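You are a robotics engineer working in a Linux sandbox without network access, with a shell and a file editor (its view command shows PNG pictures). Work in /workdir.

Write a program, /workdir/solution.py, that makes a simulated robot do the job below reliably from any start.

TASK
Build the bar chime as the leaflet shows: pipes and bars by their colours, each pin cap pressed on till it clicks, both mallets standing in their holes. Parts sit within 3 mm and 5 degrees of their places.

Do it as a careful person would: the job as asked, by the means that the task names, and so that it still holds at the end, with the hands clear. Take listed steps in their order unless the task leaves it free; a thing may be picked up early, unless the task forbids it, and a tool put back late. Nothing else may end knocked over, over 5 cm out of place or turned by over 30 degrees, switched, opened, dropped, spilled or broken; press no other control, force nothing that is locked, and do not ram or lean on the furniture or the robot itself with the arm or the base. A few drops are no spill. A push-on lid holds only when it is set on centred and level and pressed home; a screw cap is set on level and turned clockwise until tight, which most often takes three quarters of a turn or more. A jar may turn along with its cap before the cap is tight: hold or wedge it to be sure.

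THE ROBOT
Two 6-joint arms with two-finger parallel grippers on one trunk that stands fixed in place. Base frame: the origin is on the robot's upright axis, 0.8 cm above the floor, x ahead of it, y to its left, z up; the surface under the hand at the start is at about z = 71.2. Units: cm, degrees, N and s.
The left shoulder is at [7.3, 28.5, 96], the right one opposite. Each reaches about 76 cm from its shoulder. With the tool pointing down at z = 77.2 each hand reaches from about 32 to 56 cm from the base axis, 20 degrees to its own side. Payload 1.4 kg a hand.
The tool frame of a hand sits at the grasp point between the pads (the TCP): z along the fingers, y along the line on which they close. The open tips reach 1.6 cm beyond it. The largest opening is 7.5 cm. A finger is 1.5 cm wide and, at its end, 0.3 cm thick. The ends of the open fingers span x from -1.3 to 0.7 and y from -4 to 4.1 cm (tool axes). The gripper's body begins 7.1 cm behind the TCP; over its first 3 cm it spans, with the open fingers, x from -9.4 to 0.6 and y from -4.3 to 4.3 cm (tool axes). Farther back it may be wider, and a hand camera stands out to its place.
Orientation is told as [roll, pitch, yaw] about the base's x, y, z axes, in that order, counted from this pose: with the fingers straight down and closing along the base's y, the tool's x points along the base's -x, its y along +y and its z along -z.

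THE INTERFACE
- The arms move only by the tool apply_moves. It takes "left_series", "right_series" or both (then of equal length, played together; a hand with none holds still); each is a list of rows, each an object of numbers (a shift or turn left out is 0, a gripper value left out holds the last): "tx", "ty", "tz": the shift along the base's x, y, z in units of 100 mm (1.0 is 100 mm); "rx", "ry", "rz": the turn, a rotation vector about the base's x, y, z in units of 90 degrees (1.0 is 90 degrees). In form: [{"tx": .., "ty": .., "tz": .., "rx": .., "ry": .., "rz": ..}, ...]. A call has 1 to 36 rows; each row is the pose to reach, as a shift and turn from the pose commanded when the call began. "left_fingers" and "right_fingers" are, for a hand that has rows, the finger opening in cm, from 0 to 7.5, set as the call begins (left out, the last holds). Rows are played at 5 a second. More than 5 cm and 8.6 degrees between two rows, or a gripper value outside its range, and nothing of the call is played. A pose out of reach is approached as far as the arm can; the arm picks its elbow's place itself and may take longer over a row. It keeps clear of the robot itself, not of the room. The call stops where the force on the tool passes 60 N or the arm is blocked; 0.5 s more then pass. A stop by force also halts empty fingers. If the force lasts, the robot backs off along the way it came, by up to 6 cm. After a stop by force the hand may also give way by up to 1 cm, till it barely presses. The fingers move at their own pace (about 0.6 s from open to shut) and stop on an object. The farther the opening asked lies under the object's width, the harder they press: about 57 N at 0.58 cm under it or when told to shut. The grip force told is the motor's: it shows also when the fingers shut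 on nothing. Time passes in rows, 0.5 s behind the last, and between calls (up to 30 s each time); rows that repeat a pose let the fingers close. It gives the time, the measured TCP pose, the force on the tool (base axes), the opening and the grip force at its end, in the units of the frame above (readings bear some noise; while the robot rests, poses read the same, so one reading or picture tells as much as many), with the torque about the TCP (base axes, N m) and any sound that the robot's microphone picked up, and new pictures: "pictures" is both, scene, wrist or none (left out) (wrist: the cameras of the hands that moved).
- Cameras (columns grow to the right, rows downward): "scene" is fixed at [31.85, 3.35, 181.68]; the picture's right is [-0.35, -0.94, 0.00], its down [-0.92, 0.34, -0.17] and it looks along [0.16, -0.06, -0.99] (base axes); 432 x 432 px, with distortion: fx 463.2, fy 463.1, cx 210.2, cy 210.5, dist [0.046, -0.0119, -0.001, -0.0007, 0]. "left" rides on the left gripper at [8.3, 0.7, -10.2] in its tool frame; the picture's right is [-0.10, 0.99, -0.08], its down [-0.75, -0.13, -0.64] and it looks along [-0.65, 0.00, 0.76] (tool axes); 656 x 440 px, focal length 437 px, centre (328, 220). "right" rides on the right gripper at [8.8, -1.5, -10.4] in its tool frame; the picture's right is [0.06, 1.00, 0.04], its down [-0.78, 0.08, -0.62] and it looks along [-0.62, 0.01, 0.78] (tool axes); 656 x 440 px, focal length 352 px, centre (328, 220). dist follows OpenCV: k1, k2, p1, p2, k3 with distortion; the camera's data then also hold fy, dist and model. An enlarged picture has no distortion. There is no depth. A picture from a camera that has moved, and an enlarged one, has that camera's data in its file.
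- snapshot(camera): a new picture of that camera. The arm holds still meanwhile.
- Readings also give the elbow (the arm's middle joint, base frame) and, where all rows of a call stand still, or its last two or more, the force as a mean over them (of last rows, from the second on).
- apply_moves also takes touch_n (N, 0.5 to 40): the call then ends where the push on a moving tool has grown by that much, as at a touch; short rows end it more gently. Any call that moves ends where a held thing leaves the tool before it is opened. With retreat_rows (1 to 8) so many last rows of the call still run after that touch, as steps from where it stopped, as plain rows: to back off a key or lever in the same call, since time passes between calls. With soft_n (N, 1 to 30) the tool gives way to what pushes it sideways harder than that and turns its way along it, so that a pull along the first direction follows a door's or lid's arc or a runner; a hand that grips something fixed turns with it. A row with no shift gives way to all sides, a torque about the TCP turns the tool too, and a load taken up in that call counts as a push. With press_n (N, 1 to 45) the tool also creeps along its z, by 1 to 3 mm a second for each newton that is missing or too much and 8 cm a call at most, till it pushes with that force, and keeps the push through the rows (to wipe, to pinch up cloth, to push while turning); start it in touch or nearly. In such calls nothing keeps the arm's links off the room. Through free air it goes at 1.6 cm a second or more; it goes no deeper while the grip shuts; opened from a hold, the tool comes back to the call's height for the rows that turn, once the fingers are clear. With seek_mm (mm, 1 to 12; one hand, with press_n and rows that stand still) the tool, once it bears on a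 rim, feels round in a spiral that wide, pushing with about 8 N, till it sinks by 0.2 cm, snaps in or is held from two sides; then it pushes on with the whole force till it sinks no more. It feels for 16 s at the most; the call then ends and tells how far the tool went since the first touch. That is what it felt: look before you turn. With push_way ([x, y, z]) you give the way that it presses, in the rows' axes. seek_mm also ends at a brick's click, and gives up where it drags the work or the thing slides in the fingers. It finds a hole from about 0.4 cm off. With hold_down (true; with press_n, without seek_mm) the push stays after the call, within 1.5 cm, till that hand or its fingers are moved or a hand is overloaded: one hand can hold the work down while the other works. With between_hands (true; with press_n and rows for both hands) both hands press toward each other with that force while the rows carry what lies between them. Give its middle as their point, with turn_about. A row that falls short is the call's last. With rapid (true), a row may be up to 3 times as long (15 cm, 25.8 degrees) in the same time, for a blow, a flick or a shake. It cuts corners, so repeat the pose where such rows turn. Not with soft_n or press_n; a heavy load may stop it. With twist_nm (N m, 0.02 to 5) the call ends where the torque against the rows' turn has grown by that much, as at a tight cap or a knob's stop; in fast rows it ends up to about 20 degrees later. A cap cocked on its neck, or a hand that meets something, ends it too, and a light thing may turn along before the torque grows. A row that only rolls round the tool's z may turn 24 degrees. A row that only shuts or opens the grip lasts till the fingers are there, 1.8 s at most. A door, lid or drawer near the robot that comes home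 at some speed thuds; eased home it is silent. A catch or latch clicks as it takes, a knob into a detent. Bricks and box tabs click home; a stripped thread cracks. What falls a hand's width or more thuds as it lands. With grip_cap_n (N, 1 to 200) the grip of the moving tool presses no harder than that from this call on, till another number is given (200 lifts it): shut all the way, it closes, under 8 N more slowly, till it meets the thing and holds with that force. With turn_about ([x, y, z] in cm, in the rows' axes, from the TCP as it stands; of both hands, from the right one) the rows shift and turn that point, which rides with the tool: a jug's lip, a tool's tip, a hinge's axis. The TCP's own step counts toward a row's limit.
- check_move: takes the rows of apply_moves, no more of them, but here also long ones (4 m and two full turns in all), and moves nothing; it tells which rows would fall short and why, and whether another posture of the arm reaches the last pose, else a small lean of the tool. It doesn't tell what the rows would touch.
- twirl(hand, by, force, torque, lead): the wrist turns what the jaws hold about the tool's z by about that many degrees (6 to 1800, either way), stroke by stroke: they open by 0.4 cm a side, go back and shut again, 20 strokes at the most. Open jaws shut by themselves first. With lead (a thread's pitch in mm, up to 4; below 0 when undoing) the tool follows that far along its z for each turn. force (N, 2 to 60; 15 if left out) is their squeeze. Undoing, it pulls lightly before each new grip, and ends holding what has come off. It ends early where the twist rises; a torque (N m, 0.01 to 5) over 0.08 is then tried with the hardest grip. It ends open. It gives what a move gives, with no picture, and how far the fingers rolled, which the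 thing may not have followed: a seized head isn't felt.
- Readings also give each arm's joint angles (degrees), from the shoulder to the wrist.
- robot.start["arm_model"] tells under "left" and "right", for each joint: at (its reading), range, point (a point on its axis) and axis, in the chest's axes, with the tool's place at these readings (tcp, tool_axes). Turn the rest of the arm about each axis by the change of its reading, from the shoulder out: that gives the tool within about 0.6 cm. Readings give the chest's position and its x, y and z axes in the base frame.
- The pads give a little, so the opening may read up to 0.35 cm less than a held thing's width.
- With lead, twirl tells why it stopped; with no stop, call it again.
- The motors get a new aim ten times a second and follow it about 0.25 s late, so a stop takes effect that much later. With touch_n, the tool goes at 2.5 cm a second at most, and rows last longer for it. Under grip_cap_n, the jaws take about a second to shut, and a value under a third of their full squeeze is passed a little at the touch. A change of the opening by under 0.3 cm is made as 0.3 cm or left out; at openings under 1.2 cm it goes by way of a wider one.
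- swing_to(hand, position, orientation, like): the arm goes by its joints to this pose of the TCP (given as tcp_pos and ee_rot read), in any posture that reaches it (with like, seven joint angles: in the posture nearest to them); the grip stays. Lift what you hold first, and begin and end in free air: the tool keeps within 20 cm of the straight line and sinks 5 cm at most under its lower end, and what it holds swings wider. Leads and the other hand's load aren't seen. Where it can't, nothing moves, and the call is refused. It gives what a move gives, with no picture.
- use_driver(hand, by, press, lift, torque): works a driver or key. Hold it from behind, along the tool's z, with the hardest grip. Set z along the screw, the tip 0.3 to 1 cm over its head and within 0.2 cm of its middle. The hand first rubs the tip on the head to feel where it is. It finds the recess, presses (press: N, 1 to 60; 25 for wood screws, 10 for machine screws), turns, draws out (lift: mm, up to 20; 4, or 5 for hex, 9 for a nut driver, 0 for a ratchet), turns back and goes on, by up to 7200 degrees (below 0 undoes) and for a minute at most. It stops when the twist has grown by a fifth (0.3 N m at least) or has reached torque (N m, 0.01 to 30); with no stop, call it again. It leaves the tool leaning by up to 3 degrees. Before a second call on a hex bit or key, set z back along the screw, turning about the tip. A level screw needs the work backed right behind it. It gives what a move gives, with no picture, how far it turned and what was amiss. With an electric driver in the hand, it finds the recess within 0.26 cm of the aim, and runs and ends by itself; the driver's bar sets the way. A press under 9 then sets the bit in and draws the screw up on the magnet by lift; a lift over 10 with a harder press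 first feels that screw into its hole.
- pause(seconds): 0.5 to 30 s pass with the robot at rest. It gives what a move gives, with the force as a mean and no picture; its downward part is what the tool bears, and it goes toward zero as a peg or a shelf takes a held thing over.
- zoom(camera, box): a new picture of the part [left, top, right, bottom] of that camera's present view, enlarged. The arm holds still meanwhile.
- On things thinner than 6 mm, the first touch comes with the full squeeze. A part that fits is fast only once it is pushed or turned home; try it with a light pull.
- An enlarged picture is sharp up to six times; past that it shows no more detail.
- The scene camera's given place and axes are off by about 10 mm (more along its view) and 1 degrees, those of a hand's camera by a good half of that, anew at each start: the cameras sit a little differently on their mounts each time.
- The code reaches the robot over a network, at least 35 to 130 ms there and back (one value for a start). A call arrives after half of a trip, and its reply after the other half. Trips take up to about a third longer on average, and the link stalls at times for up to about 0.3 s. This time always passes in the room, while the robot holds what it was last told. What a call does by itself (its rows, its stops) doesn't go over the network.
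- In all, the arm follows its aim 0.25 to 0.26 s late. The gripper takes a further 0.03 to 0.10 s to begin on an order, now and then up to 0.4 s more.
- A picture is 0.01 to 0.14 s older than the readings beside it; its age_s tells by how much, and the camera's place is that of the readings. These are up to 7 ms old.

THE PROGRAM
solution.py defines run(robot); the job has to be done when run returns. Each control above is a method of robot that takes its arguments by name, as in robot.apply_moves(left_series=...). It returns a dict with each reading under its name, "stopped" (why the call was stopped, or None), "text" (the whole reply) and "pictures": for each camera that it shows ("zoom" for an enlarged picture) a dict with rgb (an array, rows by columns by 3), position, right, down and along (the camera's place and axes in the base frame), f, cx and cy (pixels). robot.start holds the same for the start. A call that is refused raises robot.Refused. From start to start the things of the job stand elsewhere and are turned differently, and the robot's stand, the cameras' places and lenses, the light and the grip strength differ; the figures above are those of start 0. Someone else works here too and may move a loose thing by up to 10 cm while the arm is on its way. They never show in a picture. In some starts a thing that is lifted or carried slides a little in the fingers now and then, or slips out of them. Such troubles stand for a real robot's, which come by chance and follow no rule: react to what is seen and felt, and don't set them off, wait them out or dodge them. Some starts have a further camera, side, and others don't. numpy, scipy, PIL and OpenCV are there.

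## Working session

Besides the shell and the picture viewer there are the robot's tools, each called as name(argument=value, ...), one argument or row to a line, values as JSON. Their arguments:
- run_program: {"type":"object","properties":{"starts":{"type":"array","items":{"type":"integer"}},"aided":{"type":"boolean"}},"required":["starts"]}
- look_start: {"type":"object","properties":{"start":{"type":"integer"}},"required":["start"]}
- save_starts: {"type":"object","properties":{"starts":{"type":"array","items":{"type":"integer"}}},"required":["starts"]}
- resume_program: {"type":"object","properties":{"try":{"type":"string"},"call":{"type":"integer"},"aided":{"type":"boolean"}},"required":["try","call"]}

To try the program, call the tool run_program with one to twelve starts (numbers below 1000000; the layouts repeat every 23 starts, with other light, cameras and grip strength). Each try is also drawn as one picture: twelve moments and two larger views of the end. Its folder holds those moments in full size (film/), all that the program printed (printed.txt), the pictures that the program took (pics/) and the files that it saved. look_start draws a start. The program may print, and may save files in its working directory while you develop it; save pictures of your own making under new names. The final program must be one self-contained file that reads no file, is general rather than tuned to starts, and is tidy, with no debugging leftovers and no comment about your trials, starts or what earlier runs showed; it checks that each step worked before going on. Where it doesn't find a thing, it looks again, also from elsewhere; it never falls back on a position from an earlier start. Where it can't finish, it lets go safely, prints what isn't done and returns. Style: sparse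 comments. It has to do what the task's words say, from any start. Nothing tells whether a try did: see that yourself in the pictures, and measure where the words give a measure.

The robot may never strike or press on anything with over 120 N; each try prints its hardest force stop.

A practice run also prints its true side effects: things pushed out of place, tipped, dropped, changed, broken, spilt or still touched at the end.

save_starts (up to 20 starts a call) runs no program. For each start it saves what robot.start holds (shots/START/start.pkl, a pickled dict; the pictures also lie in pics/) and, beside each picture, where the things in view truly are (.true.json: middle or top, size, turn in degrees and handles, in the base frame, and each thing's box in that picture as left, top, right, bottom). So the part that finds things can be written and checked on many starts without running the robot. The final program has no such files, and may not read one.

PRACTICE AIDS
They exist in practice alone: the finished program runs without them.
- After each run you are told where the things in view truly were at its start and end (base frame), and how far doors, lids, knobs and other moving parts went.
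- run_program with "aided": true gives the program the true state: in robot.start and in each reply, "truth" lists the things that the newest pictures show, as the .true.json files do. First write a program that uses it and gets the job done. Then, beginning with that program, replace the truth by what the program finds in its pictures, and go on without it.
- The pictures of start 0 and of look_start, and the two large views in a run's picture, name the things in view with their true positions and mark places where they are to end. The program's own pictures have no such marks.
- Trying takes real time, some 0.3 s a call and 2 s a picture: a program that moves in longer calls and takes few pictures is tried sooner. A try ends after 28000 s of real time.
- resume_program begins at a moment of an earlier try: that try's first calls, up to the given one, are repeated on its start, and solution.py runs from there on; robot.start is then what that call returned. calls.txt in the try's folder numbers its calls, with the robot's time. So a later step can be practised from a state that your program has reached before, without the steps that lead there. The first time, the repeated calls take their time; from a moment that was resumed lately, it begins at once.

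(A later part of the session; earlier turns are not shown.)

```bash
cd /workdir && cat src/5_plan.py src/6_eyes.py
```

```text
# ---------------------------------------------------------------- planning

SLACK, RISE, CLEAR = 0.55, 3.2, 1.3
Move = namedtuple("Move", "arm grip pick place target")


class Planner:
    """Chooses grips, ways and viewpoints that the arms reach without touching anything."""

    def __init__(self, bench, arms):
        self.bench, self.arms, self.margin, self.failed = bench, arms, 0.0, []

    def other(self, arm):
        return self.arms[arm is self.arms[0]]

    def apart(self, arm, spheres, others):
        """The least gap between an arm's spheres and the other arm at any of the poses others."""
        other = self.other(arm)
        centres, radii = other.spheres(np.array(others), other.width)
        few = (radii > 1) | (np.arange(len(radii)) % 6 == 0)
        mine = (spheres[1] > 1) | (np.arange(len(spheres[1])) % 6 == 0)
        own = spheres[0][..., mine, :]
        gaps = cdist(own.reshape(-1, 3), centres[:, few].reshape(-1, 3)) - np.tile(radii[few], len(others))
        return (gaps.min(1).reshape(own.shape[:-1]) - spheres[1][mine]).min(-1)

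    def clearance(self, arm, T, width, most=2.0):
        spheres, other = arm.spheres(T, width), self.other(arm)
        things = self.bench.gaps(*spheres, arm.load, most + self.margin).min(-1)
        return np.minimum(things, self.apart(arm, spheres, [other.true(other.aim)]) - 2) - self.margin

    def way_out(self, arm, T, width):
        """The lowest pose straight over T that is well clear of things."""
        poses = np.array([raised(T, h) for h in np.arange(0, 14, 0.5)])
        poses = poses[:max(np.argmax(np.r_[arm.leeway(poses) < 0.5, True]), 1)]
        gaps = np.maximum(self.clearance(arm, poses, width), -0.5 - self.margin)
        gaps = gaps[:np.argmax(np.r_[gaps < min(gaps[0], 0.3) - 0.2, True])]
        return poses[np.argmax(np.minimum(gaps, CLEAR))]

    def route(self, arm, goal, width, clear=CLEAR):
        """Rows from the arm's present aim to goal."""
        start = arm.true(arm.aim)
        ends = [self.way_out(arm, T, width) for T in (start, goal)]
        first, last = arm.inverse(np.array(ends))
        bases = arm.forward([first, last, (first + last) / 2])
        lifted = arm.inverse(np.array([raised(T, h) for T in bases for h in (0, 3, 6, 10, 15, 21)]))
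        drawn_in = [(heading, *posture, *wrist) for heading, *_ in lifted[::6]
                    for posture in ((0, 90, 55), (-35, 125, 65), (-20, 80, 50)) for wrist in (first[4:], last[4:])]
        tipped = [q - (0, angle, 0, 0, 0, 0) for q in lifted[[0, 1, 6, 7, 12]] for angle in (8, 18, 32)]
        turned = [q - (angle, tip, 0, 0, 0, 0) for q in (first, last) for angle in (-12, 12) for tip in (3, 16)]
        stops = arm.forward(np.vstack([lifted, drawn_in, tipped, turned]))
        stops = stops[arm.leeway(stops) > 0.5]
        stops = np.concatenate([ends, stops[self.clearance(arm, stops, width) > clear]])
        q, places = arm.inverse(stops), stops[:, :3, 3]
        lengths = cdist(places, places) + 0.25 * cdist(q, q) + 6
        least = self.clearance(arm, stops[:2], width) - 0.15

        @functools.cache
        def free(a, b):
            T = arm.forward(np.linspace(q[a], q[b], int(lengths[a, b] / 1.2)))
            needed = np.minimum((least + 0.1 * cdist(T[:, :3, 3], places[:2])).min(1), clear)
            return (self.clearance(arm, T, width) > needed).all()

        while True:
            before, path = dijkstra(lengths, indices=1, return_predecessors=True)[1], [0]
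            if before[0] < 0 and clear == CLEAR:
                return self.route(arm, goal, width, CLEAR / 2)
            if before[0] < 0:
                raise Trouble(f"no free way for the {arm.side} arm")
            while path[-1] != 1:
                path.append(before[path[-1]])
            blocked = next((leg for leg in zip(path, path[1:]) if not free(*leg)), None)
            if blocked is None:
                break
            lengths[blocked[::-1]] = 0
        rows = arm.line(start, ends[0], 1.5) if ends[0][2, 3] > start[2, 3] else []
        for a, b in zip(path, path[1:]):
            rows += arm.sweep(stops[a], stops[b])
        return rows + (arm.line(ends[1], goal, 1.5) if ends[1][2, 3] > goal[2, 3] else [])

    def berth(self, arm, eye=None):
        """The folded pose that is farthest from the other arm, or that hides the least from a camera at eye."""
        headings = np.arange(30, -91, -10)
        poses = arm.forward([(heading, *FOLDED) for heading in headings])
        centres, radii = arm.spheres(poses, 7.5)
        merit = np.minimum.accumulate(self.bench.room.gaps(centres, radii, 2 + self.margin).min(-1))
        if eye is not None:
            ahead = (centres - eye) @ unit(self.bench.area() - eye).T
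            merit -= (np.sum((centres - eye) ** 2, -1)[..., None] - ahead ** 2 < (radii[:, None] + 2) ** 2).any(1).mean(1)
        return poses[np.argmax(merit - np.abs(headings + 30) / 1e4)]

    def viewpoints(self, arm, point, distances, elevations):
        """Free tool poses from which the hand's camera looks at point."""
        poses = []
        for distance, elevation, yaw in itertools.product(distances, elevations, range(-120, 121, 12)):
            R = facing(yaw, 63 - elevation)
            eye = point - distance * facing(yaw, 90 - elevation)[:, 2]
            poses.append(pose(eye - R @ arm.mount[:3, 3], R))
        poses = np.array(poses)
        poses = poses[arm.leeway(poses) > 5]
        room = self.bench.gaps(*arm.spheres(poses, 7.5), None, 4 + self.margin).min(-1)
        return poses[room > 3 + self.margin]

    def lookout(self, holder, T, point):
        """A pose from which the other hand sees point from the side while the holder goes down to T."""
        arm = self.other(holder)
        poses = self.viewpoints(arm, point, (24, 30, 37, 45, 54, 64), (14, 22, 32, 45))
        if len(poses):
            poses = poses[self.apart(arm, arm.spheres(poses, 7.5), [T, raised(holder.T, 2)]) > 4.5]
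        if not len(poses):
            raise Trouble("no place to look from")
        eyes = (poses @ arm.mount)[:, :3, 3]
        ring = point + [(x, y, 0.6) for x in (-0.5, 0.5) for y in (-0.5, 0.5)]
        lines = np.linspace(ring, eyes[:, None], 70, axis=2)[:, :, 3:]
        blockers = self.bench.bodies(holder.load) + [holder.hand()]
        seen = np.all([body.gaps(lines, 0.0, 1).min(-1) > 0.1 for body in blockers], axis=0).mean(1)
        sideways = np.abs(unit(eyes - point) @ T[:3, 1])
        stretch = np.linalg.norm(poses[:, :3, 3] - arm.base, axis=1)
        travel = np.linalg.norm(poses[:, :3, 3] - arm.T[:3, 3], axis=1)
        distance = np.linalg.norm(eyes - point, axis=1)
        return poses[np.argmax(3 * seen + 3 * np.minimum(sideways, 0.8) - (2 * stretch + 2 * distance + travel) / 100)]

    def pushes(self, point):
        """Arms and tool poses with the shut fingertips on point, those that strain the joints least first."""
        found = []
        for arm, tilt in itertools.product(self.arms, (10, 17, 24, 31, 38, 45)):
            T = pose(point, facing(np.degrees(np.arctan2(*(point - arm.base)[1::-1])), tilt)) @ pose(-TIP)
            if min(arm.leeway(T), arm.leeway(raised(T, RISE))) > 2:
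                found.append((np.abs(arm.pushing(T, TIP, 1) - arm.joints(T)).sum(), arm, T))
        if not found:
            raise Trouble("no hand reaches the pin cap")
        return [push[1:] for push in sorted(found, key=lambda push: push[0])]

    def stances(self, part, T, shifts=(UP * RISE,), skews=(0,)):
        """For each arm and grip: the cost of holding the part at T and the best tool pose for it.

        The hand also has to get to these shifts from there. A skew leans it sideways; the part then
        turns into the fingers as they shut.
        """
        turns = np.array(list(itertools.product(part.spins, skews)))
        tools = np.array([spun(T, spin) @ pose(R=turn((skew, 0, 0))) for spin, skew in turns])[:, None] @ part.grips
        costs, chosen, above = [], [], shifts[-1] * UP
        passed = np.unique([0 * UP, above / 2, above, *shifts[-2:]], axis=0)
        graze = 0.9 if self.bench.times_missed(part, T) else 0.4
        for arm in self.arms:
            leeway = np.minimum(arm.leeway(tools), arm.leeway(pose(shifts[-1]) @ tools))
            q = arm.joints(tools)
            cost = (np.maximum(9 - leeway, 0) / 6) ** 2 + ((q[..., 4] - 90) / 70) ** 2 + (q[..., 5] / 120) ** 2
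            cost += abs(turns[:, 1:]) / 3
            cost[(leeway < 1) | (tools[..., 2, 2] > 0.1)] = np.inf
            for shift in passed:
                possible = np.isfinite(cost)
                spheres = arm.spheres(pose(shift) @ tools[possible], part.width + 2 * SLACK, loaded=False)
                gaps = self.bench.gaps(*spheres, part, 1.0)
                tight = np.sum((1 - gaps) ** 2 + 25 * np.maximum(0.1 - gaps, 0), -1)
                cost[possible] += np.where(gaps.min(-1) > -graze, (2 - shift.any()) * tight, np.inf)
            costs.append(cost.min(0))
            chosen.append(tools[cost.argmin(0), np.arange(len(part.grips))])
        return np.array(costs), np.array(chosen)

    def stopovers(self, part, rests, count):
        """Free spots on the mat, near both arms, where the part can be put down and gripped anew."""
        bench = self.bench
        points = carry(bench.T, [(x, y, bench.mat_z - bench.deck_z)
                                 for x in np.arange(-22, 6, 1.5) for y in np.arange(-39, 40, 1.5)])
        points = points[bench.off_mat(points) < -2]
        far = cdist(points[:, :2], [arm.base[:2] for arm in self.arms]).max(1)
        spots = []
        for R, height in rests:
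            centres = points[:, None] + part.spheres[:, :3] @ R.T + UP * height
            level = centres * [1, 1, 0] + UP * (bench.mat_z + 0.5)
            things = [b for b in bench.bodies(part) if b not in (bench.board, bench.room)]
            things.append(Body(bench.board.solids[1:], bench.T))
            room = np.min([b.gaps(level, part.spheres[:, 3], 4.0).min(-1) for b in things], axis=0)
            merit = np.where((room > 1) & (bench.off_mat(centres).max(-1) < 3), room - far / 4, -np.inf)
            for _ in range(count):
                best = merit.argmax()
                if np.isfinite(merit[best]):
                    spots.append(pose(points[best] + UP * height, R))
                    merit[np.linalg.norm(points - points[best], axis=1) < 5] = -np.inf
        return spots

    def way_down(self, arm):
        """A move that puts what the arm holds down on the mat."""
        part, side = arm.load, self.arms.index(arm)
        grip = np.abs(part.grips - inv(arm.hold)).sum((1, 2)).argmin()
        for rests in (part.set_downs[:1], part.set_downs[1:]):
            tables = [(*self.stances(part, T), T) for T in self.stopovers(part, rests, 5)]
            for costs, tools, T in sorted(tables, key=lambda table: table[0][side, grip]):
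                if np.isfinite(costs[side, grip]):
                    return Move(arm, part.grips[grip], None, tools[side, grip], T)
        raise Trouble(f"no room to put the {part.name} down")

    def next_move(self, part):
        """The first move of the cheapest way to the part's seat, by stopovers if need be."""
        seat = raised(self.bench.T @ part.seat, part.drop)
        places = [part.T, seat]
        tables = [self.stances(part, part.T, self.bench.lift_off(part), (0, -7, 7, -14, 14)),
                  self.stances(part, seat, [UP * (part.entry - part.drop + 2.6)])]
        grip_costs = np.tile(part.grip_costs + 1.5, (2, 1))
        for k, move in enumerate(self.failed):
            grip_costs[self.arms.index(move.arm)] += 4 * k * np.maximum(part.grips[:, :3, 2] @ move.grip[:3, 2], 0) ** 30
        for rests, count, enough in (([], 0, 7), (part.set_downs[:1], 5, 16), (part.set_downs[1:], 2, 30),
                                     (part.set_downs, 12, 0)):
            spots = self.stopovers(part, rests, count)
            places += spots
            tables += [self.stances(part, T) for T in spots]
            costs = np.array([cost for cost, _ in tables])
            legs = costs[:, None] + costs[None] + grip_costs
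            total, before = dijkstra(legs.min((2, 3)), indices=1, return_predecessors=True)
            if total[0] < enough:
                break
        if not np.isfinite(total[0]):
            self.bench.misses.append((part.name, part.T[:3, 3]))
            raise Trouble(f"no grip reaches the {part.name}")
        then = before[0]
        side, grip = np.unravel_index(legs[0, then].argmin(), costs.shape[1:])
        return Move(self.arms[side], part.grips[grip], tables[0][1][side, grip], tables[then][1][side, grip],
                    None if then == 1 else places[then])


# ---------------------------------------------------------------- looking

SEARCHED = ((-14, -28), (-28, -28), (-17, 0), (-14, 28), (-28, 0), (-28, 28), (4, 28), (4, -28), (-4, 0), (12, 0))


def slid(T, tool, part):
    """Poses to which a part at T may have slid and turned between the fingers."""
    rng = np.random.default_rng(0)
    sizes = (0.25, 0.1, 0.25, 0.6, 10, 0) if isinstance(part, Mallet) else (0.8, 0.1, 0.6, 0.5, 10, 0.5)
    steps = rng.normal(size=(8000, 6)) * sizes * rng.uniform(0.2, 1, (8000, 1))
    poses = np.tile(T, (len(steps), 1, 1))
    poses[:, :3, 3] += steps[:, :3] @ tool[:3, :3].T
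    poses[:, :3, :3] = turn(steps[:, 3:] @ tool[:3, :3].T) @ T[:3, :3]
    return poses


class Eyes:
    """Takes the pictures, calibrates arms and cameras against the frame, and keeps the bench up to date."""

    def __init__(self, robot):
        self.robot = robot
        self.arms = [Arm(robot, "left"), Arm(robot, "right")]
        self.bench = self.plan = self.scene = None
        self.watching = False

    def set_bench(self, T, s):
        self.bench = Bench(T, s)
        self.plan = Planner(self.bench, self.arms)

    def picture(self, camera):
        return View(self.robot.snapshot(camera=camera)["pictures"][camera])

    def enlarged(self, camera, box):
        return View(self.robot.zoom(camera=camera, box=[int(round(edge)) for edge in box])["pictures"]["zoom"])

    def close_up(self, camera, T, point, span):
        """A picture about span (cm) high round point, from the camera at T."""
        whole = View(self.robot.start["pictures"][camera])
        whole.T = T
        half = whole.size / 2 * np.clip(span * whole.scale(point) / whole.size[1], 1 / 6, 1)
        middle = np.clip(whole.project(point), half, whole.size - half)
        view = self.enlarged(camera, np.r_[middle - half, middle + half]) if half[1] < 0.45 * whole.size[1] \
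            else self.picture(camera)
        view.T = T
        return view

    def look(self, arm, point=UP, span=1e6):
        return self.close_up(arm.side, arm.T @ arm.mount, point, span)

    def hands(self):
        return [arm.hand() for arm in self.arms]

    def travel(self, arm, T, width=None):
        arm.run(self.plan.route(arm, T, max(width or 0, arm.width)), width)

    def park(self, arm, eye=None):
        T = self.plan.berth(arm, eye)
        if np.abs(offset(T, arm.T)).max() > 4:
            self.travel(arm, T)

    def park_both(self, eye=None):
        for arm in self.arms * 2:
            with suppress(Trouble, self.robot.Refused):
                self.park(arm, eye)

    def reach(self, arm, T, width=None):
        """Travels to T, after the other arm has made way if it has to."""
        other = self.plan.other(arm)
        way = arm.forward(np.linspace(arm.inverse(arm.T), arm.inverse(T), 8))
        if self.plan.apart(other, other.spheres(other.T, 7.5), [*way, raised(T, -6)]) < 6:
            self.park(other)
        self.travel(arm, T, width)

    def find_bench(self):
        """The frame's rough pose and size, from the fixed cameras."""
        for camera in [name for name in ("scene", "side", "scene") if name in self.robot.start["pictures"]]:
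            view = self.picture(camera)
            frame = Body(frame_solids(1), find_frame(view)[1])
            view = self.close_up(camera, view.told, frame.T[:3, 3], 36)
            aim_roughly(view, frame, [], 20, (-2, 0, 2), (-0.04, 0, 0.04))
            edge_sets, _ = refine([Unknown([view], loose((2, 2, 5), 2))], lambda: [Edges(view, frame, [])], (8, 5, 3, 2))
            if support(edge_sets)[0] > 0.55:
                T, eye = view.told @ inv(view.T) @ frame.T, view.told[:3, 3]
                s = (eye[2] - ROUGH_DECK_Z) / (eye[2] - T[2, 3])
                return self.set_bench(pose(eye + s * (T[:3, 3] - eye), turn(UP * rotvec(T)[2])), s)
        raise Trouble("the frame is not to be seen")

    def fit_mount(self, arm, shots):
        """Finds where the camera sits on the hand, from the fingers in its pictures."""
        pairs = [(view, Body(hand_solids(width), pose())) for view, width, _ in shots]
        views, fits = [view for view, _ in pairs], []
        for first, hand in pairs[:3]:
            first.T = views[0].T = arm.mount
            mount = Unknown(views, loose((0.4, 0.4, 0.6), 0.35))
            aim_roughly(first, hand, [], 48, zooms=np.linspace(-0.1, 0.1, 5))
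            mount.put(first.T)
            edge_sets, _ = refine([mount], lambda: [Edges(view, body, []) for view, body in pairs], (12, 8, 5, 3, 2))
            fits.append((support(edge_sets)[0], mount.T))
        share, T = max(fits, key=lambda f: f[0])
        if share < 0.6:
            raise Trouble(f"the {arm.side} fingers are not to be seen")
        arm.mount = T

    def sight_frame(self, arm):
        """Looks at the frame from different postures; gives their joint readings and the frame as the hand saw it."""
        bench, shots, sightings = self.bench, [], []
        poses = np.concatenate([self.plan.viewpoints(arm, carry(bench.T, (-3, y, 0)), (20, 27, 35, 44), (20, 33, 47, 62))
                                for y in (-8, 0, 8)])
        poses = poses[self.plan.clearance(arm, poses, 7.5, 3) > 2.9]
        postures = arm.inverse(poses) * [1.5, 1, 1, 1, 1, 0.7]
        chosen = [cdist(postures, postures).sum(1).argmin()]
        for _ in range(6):
            chosen.append((cdist(postures, postures[chosen]).min(1) - 2 * poses[:, 2, 3]).argmax())
        for width in (7.5, 4.5, 6, 3, 1.5, 2.2, 3.8):
            k = min(chosen, key=lambda k: np.abs(arm.inverse(poses[k]) - arm.inverse(arm.T)).max())
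            chosen.remove(k)
            self.travel(arm, poses[k], width)
            arm.fingers(width)
            shots.append((self.look(arm), arm.width, arm.read))
        self.fit_mount(arm, shots)
        for view, width, read in shots:
            view.T, hand = arm.true(read) @ arm.mount, Body(hand_solids(width), arm.true(read))
            camera = Unknown([view], loose(2, 3))
            aim_roughly(view, bench.frame, [hand], 110, (-6, -3, 0, 3, 6), np.linspace(-0.1, 0.1, 5))

            def edges():
                hand.T = view.T @ inv(arm.mount)
                return [Edges(view, bench.frame, [hand, bench.board])]

            share, count = support(refine([camera], edges, (12, 8, 5, 3, 2))[0])
            if share > 0.65 and count > 400:
                sightings.append((arm, arm.inverse(read), inv(view.T) @ bench.T))
        if len(sightings) < 4:
            raise Trouble(f"the {arm.side} hand doesn't see the frame")
        return sightings

    def calibrate(self):
        """Fits the joint zeros and the frame's pose and size to what the hands see."""
        sightings, rough = [], self.bench
        self.plan.margin = 2.0
        for arm in self.arms:
            sightings += self.sight_frame(arm)
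            self.park(arm)

        def errors(x):
            frame, found = nudged(rough.T, np.r_[x[:3], 0, 0, x[3]]), [x[5:] / 1.7, x[4:5] / 0.05]
            for arm, q, seen in sightings:
                zero = x[5:].reshape(2, 6)[self.arms.index(arm)]
                T = arm.forward(q + zero + sag(q)) @ arm.mount @ pose(seen[:3, 3] * (1 + x[4]), seen[:3, :3])
                found.append(offset(T, frame) / [0.1, 0.1, 0.1, 0.2, 0.2, 0.2])
            return np.concatenate(found)

        x = least_squares(errors, np.zeros(17), loss="soft_l1", f_scale=2).x
        self.arms[0].zero, self.arms[1].zero = x[5:].reshape(2, 6)
        self.set_bench(nudged(rough.T, np.r_[x[:3], 0, 0, x[3]]), rough.s * (1 + x[4]))

    def overview(self):
        """The scene camera's picture, sharpened over the work area and lined up with the frame."""
        bench, view = self.bench, self.picture("scene")
        area = view.project(bench.area())
        n = int(np.ceil(12 / view.scale(bench.T[:3, 3])))
        side = view.size // n
        cells = np.unique((area[view.inside(area)] // side).clip(0, n - 1), axis=0)
        view.sharpen([self.enlarged("scene", np.r_[corner, corner + side + 4])
                      for corner in (cells * side - 2).clip(0, view.size - side - 4)])
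        bodies = bench.bodies() + self.hands()
        view.T = view.told if self.scene is None else self.scene
        aim_roughly(view, bench.frame, bodies, 90, (-3, 0, 3), (-0.03, 0, 0.03))
        refine([Unknown([view], loose(3, 3))], lambda: [Edges(view, bench.frame, bodies)], (10, 6, 3, 2))
        edge_sets, _ = refine([Unknown([view], loose(1, 1))],
                              lambda: [Edges(view, body, bodies) for body in (bench.frame, bench.board)], (4, 2, 2))
        if self.scene is None:
            self.scene = view.T
        step = offset(self.scene @ inv(view.T) @ bench.T, bench.T) * [1, 1, 0, 0, 0, 1]
        if support(edge_sets)[0] > 0.5 and np.abs(step / [1, 1, 1, 1, 1, 3]).max() > 0.2:
            bench.shift(step)
        view.T = self.scene
        return view

    def survey(self):
        """Finds all loose parts afresh from above, and with the hands while a tall one or the next one is missing."""
        bench = self.bench
        self.park_both(np.array(self.robot.start["pictures"]["scene"]["position"]))
        bench.forget()
        bench.search(self.overview(), self.hands())
        for x, y in SEARCHED:
            if missing(bench.pipes + bench.mallets + [bench.next_part()]):
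                with suppress(Trouble):
                    self.search_near(carry(bench.T, (x, y, bench.mat_z - bench.deck_z)))
        if bench.next_part().T is None:
            bench.misses = []
            raise Trouble(f"the {bench.next_part().name} is not to be found")

    def search_near(self, point):
        arm = self.arms[int(point[1] < 0)]
        poses = self.plan.viewpoints(arm, point, (28, 34, 42), (35, 50, 63, 75))
        if len(poses):
            eyes = (poses @ arm.mount)[:, :3, 3]
            merit = unit(eyes - point)[:, 2] - np.linalg.norm(eyes - point, axis=1) / 60
            self.reach(arm, poses[np.argmax(merit - np.abs(arm.inverse(poses)[:, 5]) / 300)], 7.5)
            arm.fingers(7.5)
            self.bench.search(self.look(arm), self.hands())

    def locate(self, arm, part):
        """Finds a loose part with the hand's camera, about where it is thought to lie."""
        bench, hands = self.bench, self.hands()
        view = self.look(arm, part.T[:3, 3], 4 + 2.5 * np.linalg.norm(part.high - part.low))
        if isinstance(part, Cap):
            share, T = bench.fit_cap(view, part, hands)
        else:
            share, T = bench.best_fit(view, part, part.variants(), 1.3, hands)
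        found = share > 0.6
        if found and isinstance(part, Pipe):  # any pipe would fit the hole
            errors = bench.hue_errors(view, part, T, hands)[part.colour:]
            found = errors[0] < errors.min() + 0.07 + 0.02 * len(self.plan.failed)
        if not found:
            bench.misses.append((part.name, part.T[:3, 3]))
            raise Trouble(f"the {part.name} is not where it was")
        part.T = T

    def watch(self, holder, T, point):
        """Sends the other hand to look at point from the side, if it can get there."""
        try:
            self.travel(self.plan.other(holder), self.plan.lookout(holder, T, point))
            self.watching = True
        except Trouble:
            self.watching = False

    def sight(self, arm, part, spread):
        """Measures a part over the frame from this hand and from the side; gives how well it fits."""
        bench, hands, other = self.bench, self.hands(), self.plan.other(arm)
        hand, bodies, point = hands[self.arms.index(arm)], bench.bodies() + hands, bench.mouth(part)
        middle, span = (point + part.T[:3, 3]) / 2, 7.5 + 0.9 * np.max(part.high - part.low)
        views = [self.look(arm, middle, span)]
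        if self.watching:
            views.append(self.look(other, middle, span))
        if not self.watching or isinstance(part, Mallet):
            views.append(self.close_up("scene", self.scene, middle, span + 8))

        def edges(*subjects):
            hand.T = views[0].T @ inv(arm.mount)
            return [Edges(view, body, bodies, limit=500) for body in subjects for view in views]

        cameras = [Unknown([view], loose(0.3, 0.5)) for view in views]
        for view in views:
            aim_roughly(view, bench.frame, bodies, 0.8 * view.scale(point))
        refine(cameras, lambda: edges(bench.frame), (6, 3))
        expected, eyes = hand.T @ arm.hold if arm.load else part.T, [view.T for view in views]

        def fit(start):
            part.T = start
            for camera, T in zip(cameras, eyes):
                camera.put(T)
            edge_sets, _ = refine([Unknown([part], spread)] + cameras, lambda: edges(part, bench.frame), (10, 7, 4, 3, 2))
            return support(edge_sets[:len(views)])[0], part.T, inv(hand.T) @ part.T

        fits = [fit(expected)]
        if fits[0][0] < 0.85:
            part.T, poses = expected, slid(expected, hand.T, part)
            scores = sum(Edges(view, part, bodies, limit=90).agreement(poses, 1 + int(view.scale(point) / 14)) for view in views)
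            fits += [fit(poses[k]) for k in np.argsort(-scores)[:2]]
        share, part.T, arm.hold = max(fits, key=lambda f: f[0] + 0.04 * (f is fits[0]))
        return share
```

```bash
cd /workdir && cat src/3_arm.py src/2_kit.py
```

```text
# ---------------------------------------------------------------- the arms

DOWN = np.diag([-1.0, 1.0, -1.0])
SHOULDER, UPPER_ARM, FOREARM, WRIST, HAND = 2.0, 26.4, (24.5, 6.0), 7.4, (16.63, 4.4)
FOLDED = (-26, 109, 72, 90, 0)
SHAKE = np.array([0.6, 0.5, -1.0, 1.0, 1.0, 1.0])
GIVE = 32.8 / np.array([80, 80, 80, 11, 10, 10])  # (180 / pi)^2 / 100 over each joint's stiffness (N m / rad)
SAG = np.array([[0, 0.43, 0, 0, 0, 0], [0, 0.26, 0.45, 0, 0, 0], [0, 0.08, 0.15, 0.6, 0, 0]])
# Sections of a finger: z, its front and back edge (x), its inner and outer face (y).
FINGER = np.array([(1.6, 0.68, -0.53, 0, 0.28), (-1.06, 0.685, -2.69, 0.047, 0.747),
                   (-5, 0.725, -6.56, 0.378, 2.365), (-7.1, 0.7, -9.4, 0.4, 3)])
TIP = np.array([0.55, 0, 1.6])


class Trouble(Exception):
    """A step did not work; the job looks at things again."""


def facing(yaw, tilt):
    """Tool axes with the fingers leaning by tilt from straight down towards the heading yaw."""
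    return turn((0, 0, yaw)) @ turn((0, -tilt, 0)) @ DOWN


def trunk_solids():
    """The space that the robot keeps free round its base plate, mast and shoulders."""
    return [Box(0, 0, 37, 91, 77, 84.7, BLACK), Box(-2, 0, 16, 60, 84, 97, BLACK), Round(-4, 0, 4, 84, 160, BLACK),
            Box(4, 0, 28, 14, 135, 170, BLACK)] + [Round(6, y, 7, 84, 101, BLACK) for y in (-30, 30)]


def hand_solids(width):
    solids = [Box(-4.2, 0, 10.4, 9, -20, -7, BLACK, False)]
    for side in (1, -1):
        for piece in (FINGER[:2], FINGER[1:3]):
            corners = [[(front, inner, z), (front, outer, z), (back, inner, z), (back, inner + 0.3, z)]
                       for z, front, back, inner, outer in piece]
            solids.append(Block((np.stack(corners, 1).reshape(8, 3) + [0, width / 2, 0]) * [1, side, 1], BLACK))
        solids.append(Box(-4, side * (width / 2 + 1.8), 10, 3.6, -8, -4.8, BLACK, False))
    return solids


def finger_spheres():
    spheres = []
    for z in (1.47, 1.1, 0.65, 0.1, -0.6, -1.4, -2.4, -3.7, -5.6):
        front, back, inner, outer = (np.interp(-z, -FINGER[:, 0], column) for column in FINGER.T[1:])
        r = (outer - inner) / 2
        count = int((front - back - 2 * r) / max(0.45, 2 * r)) + 2
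        spheres += [(x, inner + r, z, r) for x in np.linspace(front - r, back + r, count)]
    return np.array(spheres)


FINGER_SPHERES = finger_spheres()
PALM_SPHERES = ([(x, y, -9, 2.7) for x in (-1.2, -4.4, -7.6) for y in (-3, 0, 3)]
                + [(-4.4, 0, -13, 4.5), (-4.4, 0, -17, 4.5)])


def sag(q):
    """Degrees by which the links hang beyond what the motors read."""
    return np.sin(np.radians(np.cumsum(q[..., 1:4], -1))) @ SAG


class Arm:
    """One arm. Poses are true ones, corrected by the joint zeros, unless they are called read."""

    def __init__(self, robot, side):
        self.robot, self.side, self.sign = robot, side, 1 if side == "left" else -1
        model = robot.start["arm_model"][side]
        self.base = np.array([*model["point"][0][:2], model["point"][1][2]]) + robot.start["chest position"]
        self.limits = np.delete(np.array(model["range"], float), 2, axis=0)
        self.zero, self.clicked = np.zeros(6), False
        self.note(robot.start)
        self.aim = self.read
        self.mount = inv(self.read) @ View(robot.start["pictures"][side]).told
        self.load, self.hold = None, None

    def note(self, reply):
        self.reply = reply
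        axes = Rotation.from_euler("xyz", reply[self.side + "_ee_rot"], degrees=True).as_matrix() @ DOWN
        self.read = pose(reply[self.side + "_tcp_pos"], axes)
        self.width = reply[self.side + "_width"]
        self.clicked |= any(sound in str(reply.get("heard")) for sound in ("snap", "click"))

    def forward(self, q):
        """Tool poses for joint angles; any leading shape."""
        q = np.radians(np.asarray(q, float))
        heading, pitch = -self.sign * q[..., 0], q[..., 1] + q[..., 2] - np.pi / 2
        angles = np.stack([heading, pitch + q[..., 3], self.sign * (q[..., 4] - np.pi / 2)], -1).reshape(-1, 3)
        roll = np.c_[-self.sign * q[..., 5].ravel(), np.full(len(angles), np.pi / 2)]
        R = (Rotation.from_euler("ZYZ", angles) * Rotation.from_euler("XY", roll)).as_matrix()
        out = (SHOULDER + UPPER_ARM * np.sin(q[..., 1]) + FOREARM[0] * np.cos(pitch) + FOREARM[1] * np.sin(pitch)
               + WRIST * np.cos(pitch + q[..., 3]))
        up = (UPPER_ARM * np.cos(q[..., 1]) - FOREARM[0] * np.sin(pitch) + FOREARM[1] * np.cos(pitch)
              - WRIST * np.sin(pitch + q[..., 3]))
        T = np.zeros(q.shape[:-1] + (4, 4))
        T[..., :3, :3], T[..., 3, 3] = R.reshape(q.shape[:-1] + (3, 3)), 1
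        T[..., :3, 3] = (self.base + np.stack([out * np.cos(heading), out * np.sin(heading), up], -1)
                         + HAND[0] * T[..., :3, 2] + HAND[1] * T[..., :3, 0])
        return T

    def inverse(self, T):
        """Joint angles for tool poses; beyond the reach, those of the stretched arm."""
        x, z = T[..., :3, 0], T[..., :3, 2]
        w = T[..., :3, 3] - HAND[0] * z - HAND[1] * x - self.base
        ahead = unit(w * [1, 1, 0])
        pitch = np.arctan2(-z[..., 2], np.sum(z * ahead, -1))
        swing = np.arcsin(np.clip(np.sum(z * np.cross(UP, ahead), -1), -1, 1))
        out, up = np.sum(w * ahead, -1) - SHOULDER - WRIST * np.cos(pitch), w[..., 2] + WRIST * np.sin(pitch)
        a, b, d = UPPER_ARM, np.hypot(*FOREARM), np.hypot(out, up)
        lift = np.pi / 2 - np.arctan2(up, out) - np.arccos(np.clip((a * a + d * d - b * b) / (2 * a * d), -1, 1))
        elbow = np.arccos(np.clip((d * d - a * a - b * b) / (2 * a * b), -1, 1)) + np.arctan2(*FOREARM[::-1])
        under = -(ahead * np.sin(pitch)[..., None] + UP * np.cos(pitch)[..., None])
        roll = np.arctan2(np.sum(np.cross(under, x) * z, -1), np.sum(under * x, -1))
        return np.degrees(np.stack([-self.sign * np.arctan2(w[..., 1], w[..., 0]), lift, elbow,
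                                    pitch - lift - elbow + np.pi / 2, np.pi / 2 + self.sign * swing,
                                    -self.sign * roll], -1))

    def joints(self, T):
        q = self.inverse(T) - self.zero
        return q - sag(q)

    def leeway(self, T):
        """Degrees left to the nearest joint stop or to a nearly stretched elbow."""
        q = self.joints(T)
        return np.minimum(np.minimum(q - self.limits[:, 0], self.limits[:, 1] - q).min(-1), (q[..., 2] - 30) / 3)

    def true(self, read):
        q = self.inverse(read)
        return self.forward(q + self.zero + sag(q))

    @property
    def T(self):
        return self.true(self.read)

    def hand(self):
        return Body(hand_solids(self.width), self.T)

    def spheres(self, T, width, loaded=True):
        """Centres and radii of spheres that cover the arm, with its load, at the tool poses T."""
        finger = FINGER_SPHERES + [0, width / 2, 0, 0]
        local = [finger, finger * [1, -1, 1, 1], PALM_SPHERES,
                 np.linspace((1.5, 0, -10.5, 1.2), (*self.mount[:3, 3], 1.9), 4)]
        if loaded and self.load:
            local.append(np.c_[carry(self.hold, self.load.spheres[:, :3]), self.load.spheres[:, 3]])
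        local = np.vstack(local)
        q = np.radians(self.inverse(T))[..., None]
        ahead = np.cos(q[..., 0, :]) * [1, 0, 0] - np.sin(q[..., 0, :]) * [0, self.sign, 0]
        lift, slant = q[..., 1, :], q[..., 1, :] + q[..., 2, :] - np.arctan2(*FOREARM[::-1])
        elbow = self.base + SHOULDER * ahead + UPPER_ARM * (np.sin(lift) * ahead + np.cos(lift) * UP)
        wrist = elbow + np.hypot(*FOREARM) * (np.sin(slant) * ahead + np.cos(slant) * UP)
        knuckle = q[..., 1:4, :].sum(-2) - 0.55
        motor = wrist + 8.7 * (np.sin(knuckle) * ahead + np.cos(knuckle) * UP)
        centres = [T[..., None, :3, 3] + local[:, :3] @ T[..., :3, :3].swapaxes(-1, -2),
                   np.linspace(elbow, wrist, 6, axis=-2), motor[..., None, :]]
        return np.concatenate(centres, -2), np.r_[local[:, 3], [5.0] * 7]

    def play(self, reads, fingers=None, **options):
        """Plays poses as rows; gives the reason if a call was stopped."""
        if fingers is not None:
            options[self.side + "_fingers"] = float(np.clip(fingers, 0, 7.5))
        for first in range(0, len(reads), 36):
            batch = reads[first:first + 36]
            rows = [dict(zip(("tx", "ty", "tz", "rx", "ry", "rz"),
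                             map(float, offset(T, self.aim) / [10, 10, 10, 90, 90, 90]))) for T in batch]
            self.note(self.robot.apply_moves(**{self.side + "_series": rows}, **options))
            self.aim = batch[-1]
            stopped = self.reply["stopped"] or "out of reach" in self.reply["text"] and "out of reach"
            if stopped:
                self.take_aim()
                return stopped
        return None

    def take_aim(self):
        """Commands the present pose outright, for when the pose last commanded isn't known."""
        position, orientation, joints = (list(self.reply[f"{self.side}_{name}"])
                                         for name in ("tcp_pos", "ee_rot", "joint angles"))
        self.aim = self.read
        self.note(self.robot.swing_to(hand=self.side, position=position, orientation=orientation, like=joints))

    def rows(self, q, pace):
        """Read poses along a dense list of joint angles, at most pace (cm) apart, easing in and out."""
        T = self.forward(q)
        turned = Rotation.from_matrix(T[1:, :3, :3] @ T[:-1, :3, :3].transpose(0, 2, 1)).magnitude()
        shifted = np.linalg.norm(np.diff(T[:, :3, 3], axis=0), axis=1)
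        along = np.r_[0, np.cumsum(np.maximum(shifted, np.degrees(turned) / 2.1) / pace + 1e-9)]
        n = int(along[-1]) + 3
        speeds = np.minimum(1, np.minimum(np.arange(1, n + 1), np.arange(n, 0, -1)) / 2.5)
        marks = np.cumsum(speeds) / speeds.sum() * along[-1]
        return list(self.forward(np.stack([np.interp(marks, along, column) for column in q.T], -1)))

    def sweep(self, A, B, pace=3.5):
        """Rows from A to B with all joints turning evenly."""
        return self.rows(np.linspace(self.joints(A), self.joints(B), 30), pace)

    def line(self, A, B, pace=1.0):
        """Rows along the straight line from A to B."""
        return self.rows(self.joints(np.array([nudged(A, k * offset(B, A)) for k in np.linspace(0, 1, 12)])), pace)

    def shaken(self, T, size=1.0):
        """A fading shake about T, which lets the joints come to rest in the middle of their friction."""
        return list(self.forward([self.joints(T) + (-1) ** (k // 2) * (1 - (k // 2) / 6) * size * SHAKE
                                  for k in range(14)]))

    def run(self, rows, fingers=None, **options):
        """Plays rows that nothing should stop."""
        stopped = self.play(rows, fingers, **options)
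        if not stopped and np.linalg.norm(offset(self.read, self.aim)[:3]) > 3:
            self.take_aim()
            stopped = "held back"
        if stopped:
            raise Trouble(f"{self.side} arm: {stopped}")

    def fingers(self, width, **options):
        self.run([self.aim] * 3, width, **options)

    def glide(self, T, pace=1.0):
        self.run(self.line(self.true(self.aim), T, pace))

    def dip(self, T, start, end, point=(0, 0, 0)):
        """Settles at the height start over T and sinks slowly to end; gives how far point lagged after each."""
        above, lags = raised(T, start), []
        for rows in (self.line(self.true(self.aim), above, 0.7) + self.shaken(above),
                     self.line(above, raised(T, end), 0.3)):
            self.run(rows)
            lags.append(carry(self.read, point) - carry(self.aim, point))
        return lags

    def pushing(self, T, point, forces):
        """Joint angles at which the joints' springs push point straight down while the tool stays at T."""
        q = self.joints(T)
        sink = (self.forward(q) - self.forward(q + np.eye(6)))[:, 2] @ [*point, 1]
        low, high = self.limits.T
        return np.clip(q + np.outer(forces, sink * GIVE), low + [1, 1, 25, 1, 1, 1], high - 1)

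    def skid(self, T, point):
        """How far point skids sideways for each cm that the tool is sent below what it rests on."""
        shift = (self.forward(self.pushing(T, point, 1)[0]) - self.forward(self.joints(T))) @ [*point, 1]
        return np.clip(shift[:3] / shift[2], -1, 1) * [1, 1, 0]

    def press(self, T, point, forces):
        """Pushes and eases off, with one force after the other till something clicks or the arm is stopped."""
        for force in forces:
            q = self.pushing(T, point, np.linspace(0, force, 36))
            rows = self.rows(q[:-3], force / 25) + list(self.forward(q[-3:])) + self.rows(q[::-1], 3.5)
            if self.clicked or self.play(rows):
                return

    def fold(self):
        """Draws the arm in over its own base."""
        above = raised(self.T, max(104 - self.T[2, 3], 0))
        above = above if self.leeway(above) > 0 else self.T
        folded = self.forward([min(self.inverse(above)[0], 30), *FOLDED])
        self.run(self.sweep(self.T, above) + self.sweep(above, folded))


# ---------------------------------------------------------------- the kit (cm, at scale 1)

COLOURS = ("red", "orange", "yellow", "green", "blue", "purple")
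PAINT = ((200, 54, 40), (235, 112, 45), (230, 200, 55), (60, 150, 70), (55, 80, 180), (122, 60, 180))
BAR_PAINT = ((195, 42, 32), (205, 108, 22), (234, 223, 62), (49, 137, 66), (53, 101, 230), (174, 86, 225))
VIVID = (0.45, 0.52, 0.38, 0.3, 0.22, 0.2)
WOOD, BROWN, STEEL, FELT = (225, 180, 135), (165, 85, 65), (150, 150, 155), (105, 130, 110)
WHITE, SHADE, BLACK = (235, 230, 230), (45, 40, 35), (30, 30, 30)

FRAME_SIZE = (12.96, 29.32, 7.79)
WALL, PITCH, PAD_TOP, NEAR_PIN, FAR_PIN = 2.283, 4.1, 1.476, 1.83, 1.24
PIN_X = (5.259, 4.968, 4.680, 4.316, 4.054, 3.736)
MALLET_HOLE, CAP_GAP = (4.935, 13.535), 0.15
MAT, RAIL, STAND = 1.33, 0.89, 2.87
STANDS = ((-0.96, -23.84), (-0.96, -32.41))
PIPE_HEIGHTS = (7.33, 6.47, 5.71, 4.76, 4.18, 3.43)
BAR_LENGTHS = (19.03, 18.01, 16.95, 15.61, 14.67, 13.52)
ROUGH_DECK_Z = 80.6
CELL = 0.125


def frame_solids(s):
    """The frame about the middle of its deck: x towards the mallet holes, y towards red."""
    width, length, height = np.array(FRAME_SIZE) * s
    solids = [Box(0, 0, width, length - 2 * WALL * s, -0.74 * s, 0, WOOD)]
    for side in (1, -1):
        solids.append(Box(0, side * (length - WALL * s) / 2, width, WALL * s, -height, 0, BROWN))
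        solids.append(Round(MALLET_HOLE[0] * s, side * MALLET_HOLE[1] * s, 0.435 * s, -0.01, 0.005, SHADE))
    for i, paint in enumerate(PAINT):
        y, top = (2.5 - i) * PITCH * s, PAD_TOP * s
        solids.append(Round(0, y, 1.2 * s, -0.01, 0.005, SHADE))
        for x, pin in ((-PIN_X[i] * s, NEAR_PIN * s), (PIN_X[i] * s, FAR_PIN * s)):
            solids += [Box(x, y, 1.1 * s, 2.44 * s, 0, 1.319 * s, BROWN),
                       Box(x, y, 1.1 * s, 2.44 * s, 1.319 * s, top, paint),
                       Round(x, y, 0.227 * s, top, top + pin - 0.12 * s, STEEL)]
    return solids


def board_solids(s):
    """The mat that holds the frame, with its cleats, rails and stands, in the frame's axes."""
    z = -FRAME_SIZE[2] * s
    strips = [(x, 28.44, 0.9, 20.96, RAIL) for x in (-8.57, -18.11)]
    for side in (1, -1):
        strips += [(-16.68, side * 4.77, 9.08, 0.9, RAIL), (side * 7.01, 0, 0.89, 23.43, 0.71),
                   (0, side * 15.23, 8.98, 0.89, 0.71)]
    return ([Box(-7.66 * s, 0, 30.52 * s, 81.95 * s, z - MAT * s, z, FELT)]
            + [Box(x * s, y * s, a * s, b * s, z, z + h * s, WOOD) for x, y, a, b, h in strips]
            + [Round(x * s, y * s, 1.29 * s, z, z + STAND * s, WOOD) for x, y in STANDS])


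def room_solids(s):
    """The table, and the space kept free for the leaflet and the side walls, in the frame's axes."""
    z = -(FRAME_SIZE[2] + MAT) * s
    return ([Box(0, 0, 200, 300, z - 20, z, BACKDROP, False), Box(35, 0, 30, 70, z, z + 45, WHITE, False)]
            + [Box(0, y, 300, 40, z, z + 100, BACKDROP, False) for y in (-81, 81)])


def find_frame(view):
    """The frame's rough pose: a drawing of it from above is matched against the flattened picture."""
    cell = 0.3
    xs, ys = np.meshgrid(np.arange(-24, 25) * cell, np.arange(-51, 52) * cell, indexing="ij")
    above = View(dict(rgb=np.zeros((1, 1, 3)), position=(0, 0, 500), right=(1, 0, 0), down=(0, -1, 0),
                      along=(0, 0, -1), f=500, cx=0, cy=0))
    drawn = [Body(frame_solids(1) + [Box(0, 0, 40, 40, -9, -8, FELT)], pose())]
    pattern = cast(above, above.project(np.c_[xs.ravel(), ys.ravel(), 0 * xs.ravel()]), drawn)[2]

    def tints(rgb):
        light = np.log(cv2.GaussianBlur(rgb.astype(np.float32), (0, 0), 0.8) + DIM)
        return light - 0.6 * light.mean(2, keepdims=True)

    pattern = tints(pattern.reshape(xs.shape + (3,)))
    steps = np.arange(-190, 191) * cell
    grid = np.stack(np.meshgrid(steps, steps, [0], indexing="ij"), -1)[:, :, 0]
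    tries = []
    for yaw in range(-180, 180, 4):
        T = pose((50, 5, ROUGH_DECK_Z), turn((0, 0, yaw)))
        score = cv2.matchTemplate(tints(view.sample(view.project(carry(T, grid)))), pattern, cv2.TM_CCOEFF_NORMED)
        i, j = np.unravel_index(score.argmax(), score.shape)
        tries.append((score[i, j], T @ pose(grid[i + 24, j + 51])))
    return max(tries, key=lambda t: t[0])


def beads(bottom, top, radius):
    """Spheres (x, y, z, radius) along the z axis."""
    return [(0, 0, z, radius) for z in np.linspace(bottom, top, int((top - bottom) / 0.8) + 2)]


class Part(Body):
    """A loose part about the point by which it is gripped; its z is up when it sits in its place.

    width: between the fingers; length: from the origin down to its lower end; bite: how far beyond the TCP
    the origin is held; seat: its place in the frame's axes; entry: how far it sinks from the first touch to there;
    rests: the ways it can lie, each with the origin's height; spins: the turns about z that change nothing;
    play: how far it may be off when it is let go in its place.
    """

    is_round = True
    spins = range(0, 360, 15)
    shifts = (0,)
    tilts = (-45, -35, -25, -12, 0, 10, 18, 25, 32, 39, 45, 52, 60, 70, 90, 125, 140)
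    colour = None
    drop = 0.0
    reach = 0.9
    half_hidden = (0,)

    def __init__(self, name, solids, spheres):
        super().__init__(solids)
        self.name, self.spheres, self.done = name, np.array(spheres), False
        self.foot, self.play = -UP * self.length, hinged(loose(0.3, 3), UP * self.length)
        choices = list(itertools.product(self.tilts, self.shifts, self.bites))
        self.grips = np.array([pose((shift, 0, 0), facing(0, tilt)) @ pose((0, 0, -bite))
                               for tilt, shift, bite in choices])
        self.grip_costs = np.array([min(abs(tilt - 15) / 32, 1.8) ** 2 + max(abs(shift) / 6, 1.8 * abs(shift) - 5.7)
                                    + 8 * (bite - self.bites[0]) for tilt, shift, bite in choices])

    def mouths(self):
        """Where along the frame's x the part meets its hole or pins, and how far it sinks there."""
        return [(0, self.entry)]

    def spun_like(self, T):
        """The present pose, turned about its axis to be nearest to T."""
        return min((spun(self.T, angle) for angle in self.spins), key=lambda S: np.linalg.norm(offset(S, T)[3:]))

    def variants(self):
        """The poses that look like the present one from afar."""
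        return [self.T]


def lying(lean, height, step):
    return [(turn((0, 0, yaw)) @ turn((0, lean, 0)), height) for yaw in range(0, 360, step)]


class Pipe(Part):
    bites = (0.8,)
    drop = 0.6

    def __init__(self, i, s):
        half, self.length, self.width = 0.55 * s, (PIPE_HEIGHTS[i] - 0.55) * s, 2.76 * s
        solids = [Round(0, 0, 1.14 * s, -self.length, -half, (95, 100, 95)),
                  Round(0, 0, 1.39 * s, -half, half, PAINT[i]),
                  Round(0, 0, 1.145 * s, half - 0.005, half + 0.005, WHITE),
                  Round(0, 0, s, half - 0.01, half + 0.01, (80, 80, 85))]
        solids[0].gleam = 1.1
        super().__init__(COLOURS[i] + " pipe", solids, beads(1.1 - self.length, -0.5, 1.4 * s))
        self.colour, self.paint, self.entry = i, PAINT[i], self.length - half
        self.seat = pose((0, (2.5 - i) * PITCH * s, half))
        self.rests = [(np.eye(3), self.length), (turn((180, 0, 0)), half)] + lying(90 - 14 / self.entry, 1.42 * s, 15)
        self.set_downs = self.rests[:1] + self.rests[2::4]

    def variants(self):
        return [nudged(self.T, [0, 0, 0, 0, 0, yaw]) for yaw in range(0, 360, 15 if abs(self.T[2, 2]) < 0.5 else 360)]


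class Bar(Part):
    bites = (1.1, 1.35)
    reach = 2.5
    half_hidden = (0, -4.5, 4.5)
    is_round = False
    spins = (0, 180)
    tilts = (-38, -25, -12, 0, 10, 18, 25, 32, 39)

    def __init__(self, i, s):
        self.length, self.width, self.span = 0.38 * s, 2.465 * s, BAR_LENGTHS[i] * s
        self.shifts = [0] + [side * x for x in (2, 3.5, 0.33 * self.span, self.span / 2 - 0.8) for side in (-1, 1)]
        solids = [Box(0, 0, self.span, self.width, -self.length, self.length, BAR_PAINT[i])]
        solids += [Round(x * PIN_X[i] * s, 0, 0.36 * s, self.length - 0.005, self.length + 0.005, SHADE)
                   for x in (1, -1)]
        spheres = [(x * (self.span / 2 - 0.3), y * s, 0, self.length)
                   for x in np.linspace(-1, 1, 19) for y in (-0.9, 0, 0.9)]
        super().__init__(COLOURS[i] + " bar", solids, spheres)
        self.colour, self.paint, self.entry = i, BAR_PAINT[i], NEAR_PIN * s
        self.seat = pose((0, (2.5 - i) * PITCH * s, PAD_TOP * s + self.length))
        self.rests = lying(0, self.length, 4)[:45]
        self.set_downs = self.rests[::9]
        self.pins = np.array([(-PIN_X[i], NEAR_PIN), (PIN_X[i], FAR_PIN)]) * s

    def mouths(self):
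        return self.pins

    def variants(self):
        return [raised(self.T, z) @ pose(R=turn((0, lean, 0))) for z in (-0.8, -0.4, 0, 0.3) for lean in (0, -6, 6)]


class Cap(Part):
    bites = (1.15, 1.4)
    pushed = 0

    def __init__(self, s):
        self.length, self.width = 0.9 * s, 1.335 * s
        solids = [Round(0, 0, 0.668 * s, -self.length, 0.21 * s, WHITE),
                  Round(0, 0, 0.668 * s, 0.21 * s, 0.435 * s, WHITE, 0.482 * s),
                  Round(0, 0, 0.33 * s, -self.length - 0.005, -self.length + 0.005, WHITE)]
        super().__init__("pin cap", solids, [(0, 0, -0.23 * s, 0.7 * s)])
        self.seat, self.entry = None, (NEAR_PIN - 0.76 - CAP_GAP) * s
        self.rests = [(np.eye(3), self.length), (turn((180, 0, 0)), 0.435 * s)] + lying(90, 0.668 * s, 10)
        self.set_downs = self.rests[:1] + self.rests[2::6]

    def variants(self):
        x, y, z = carry(self.T, self.spheres[0, :3])
        return [pose((x, y, z - self.width / 2 + height), R) for R, height in self.rests]


class Mallet(Part):
    bites = (0.5, 0.85)
    tilts = (-25, -12, 0, 10, 20, 30, 40, 50, 60, 70, 80, 90)

    def __init__(self, s):
        self.length, self.width = 16.1 * s, 2.17 * s
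        solids = [Round(0, 0, 0.37 * s, -self.length, -1.02 * s, (215, 160, 105)), Ball(0, 1.08 * s, BLACK)]
        super().__init__("mallet", solids, beads(0.4 - self.length, -1, 0.45 * s) + [(0, 0, 0, 1.08 * s)])
        self.seat, self.entry = None, STAND * s
        self.play = hinged(loose((0.06, 0.06, 0.3), 3), UP * (self.length - self.entry / 2))
        self.rests = lying(87.5, 1.08 * s, 4)
        self.set_downs = self.rests[::15]

    def leans(self, upright):
        """The ways it may lean in a socket."""
        foot = pose((0, 0, -self.length))
        return [upright @ foot @ pose(R=turn((x, y, 0))) @ inv(foot)
                for x in np.linspace(-3, 3, 5) for y in np.linspace(-3, 3, 5)]
```

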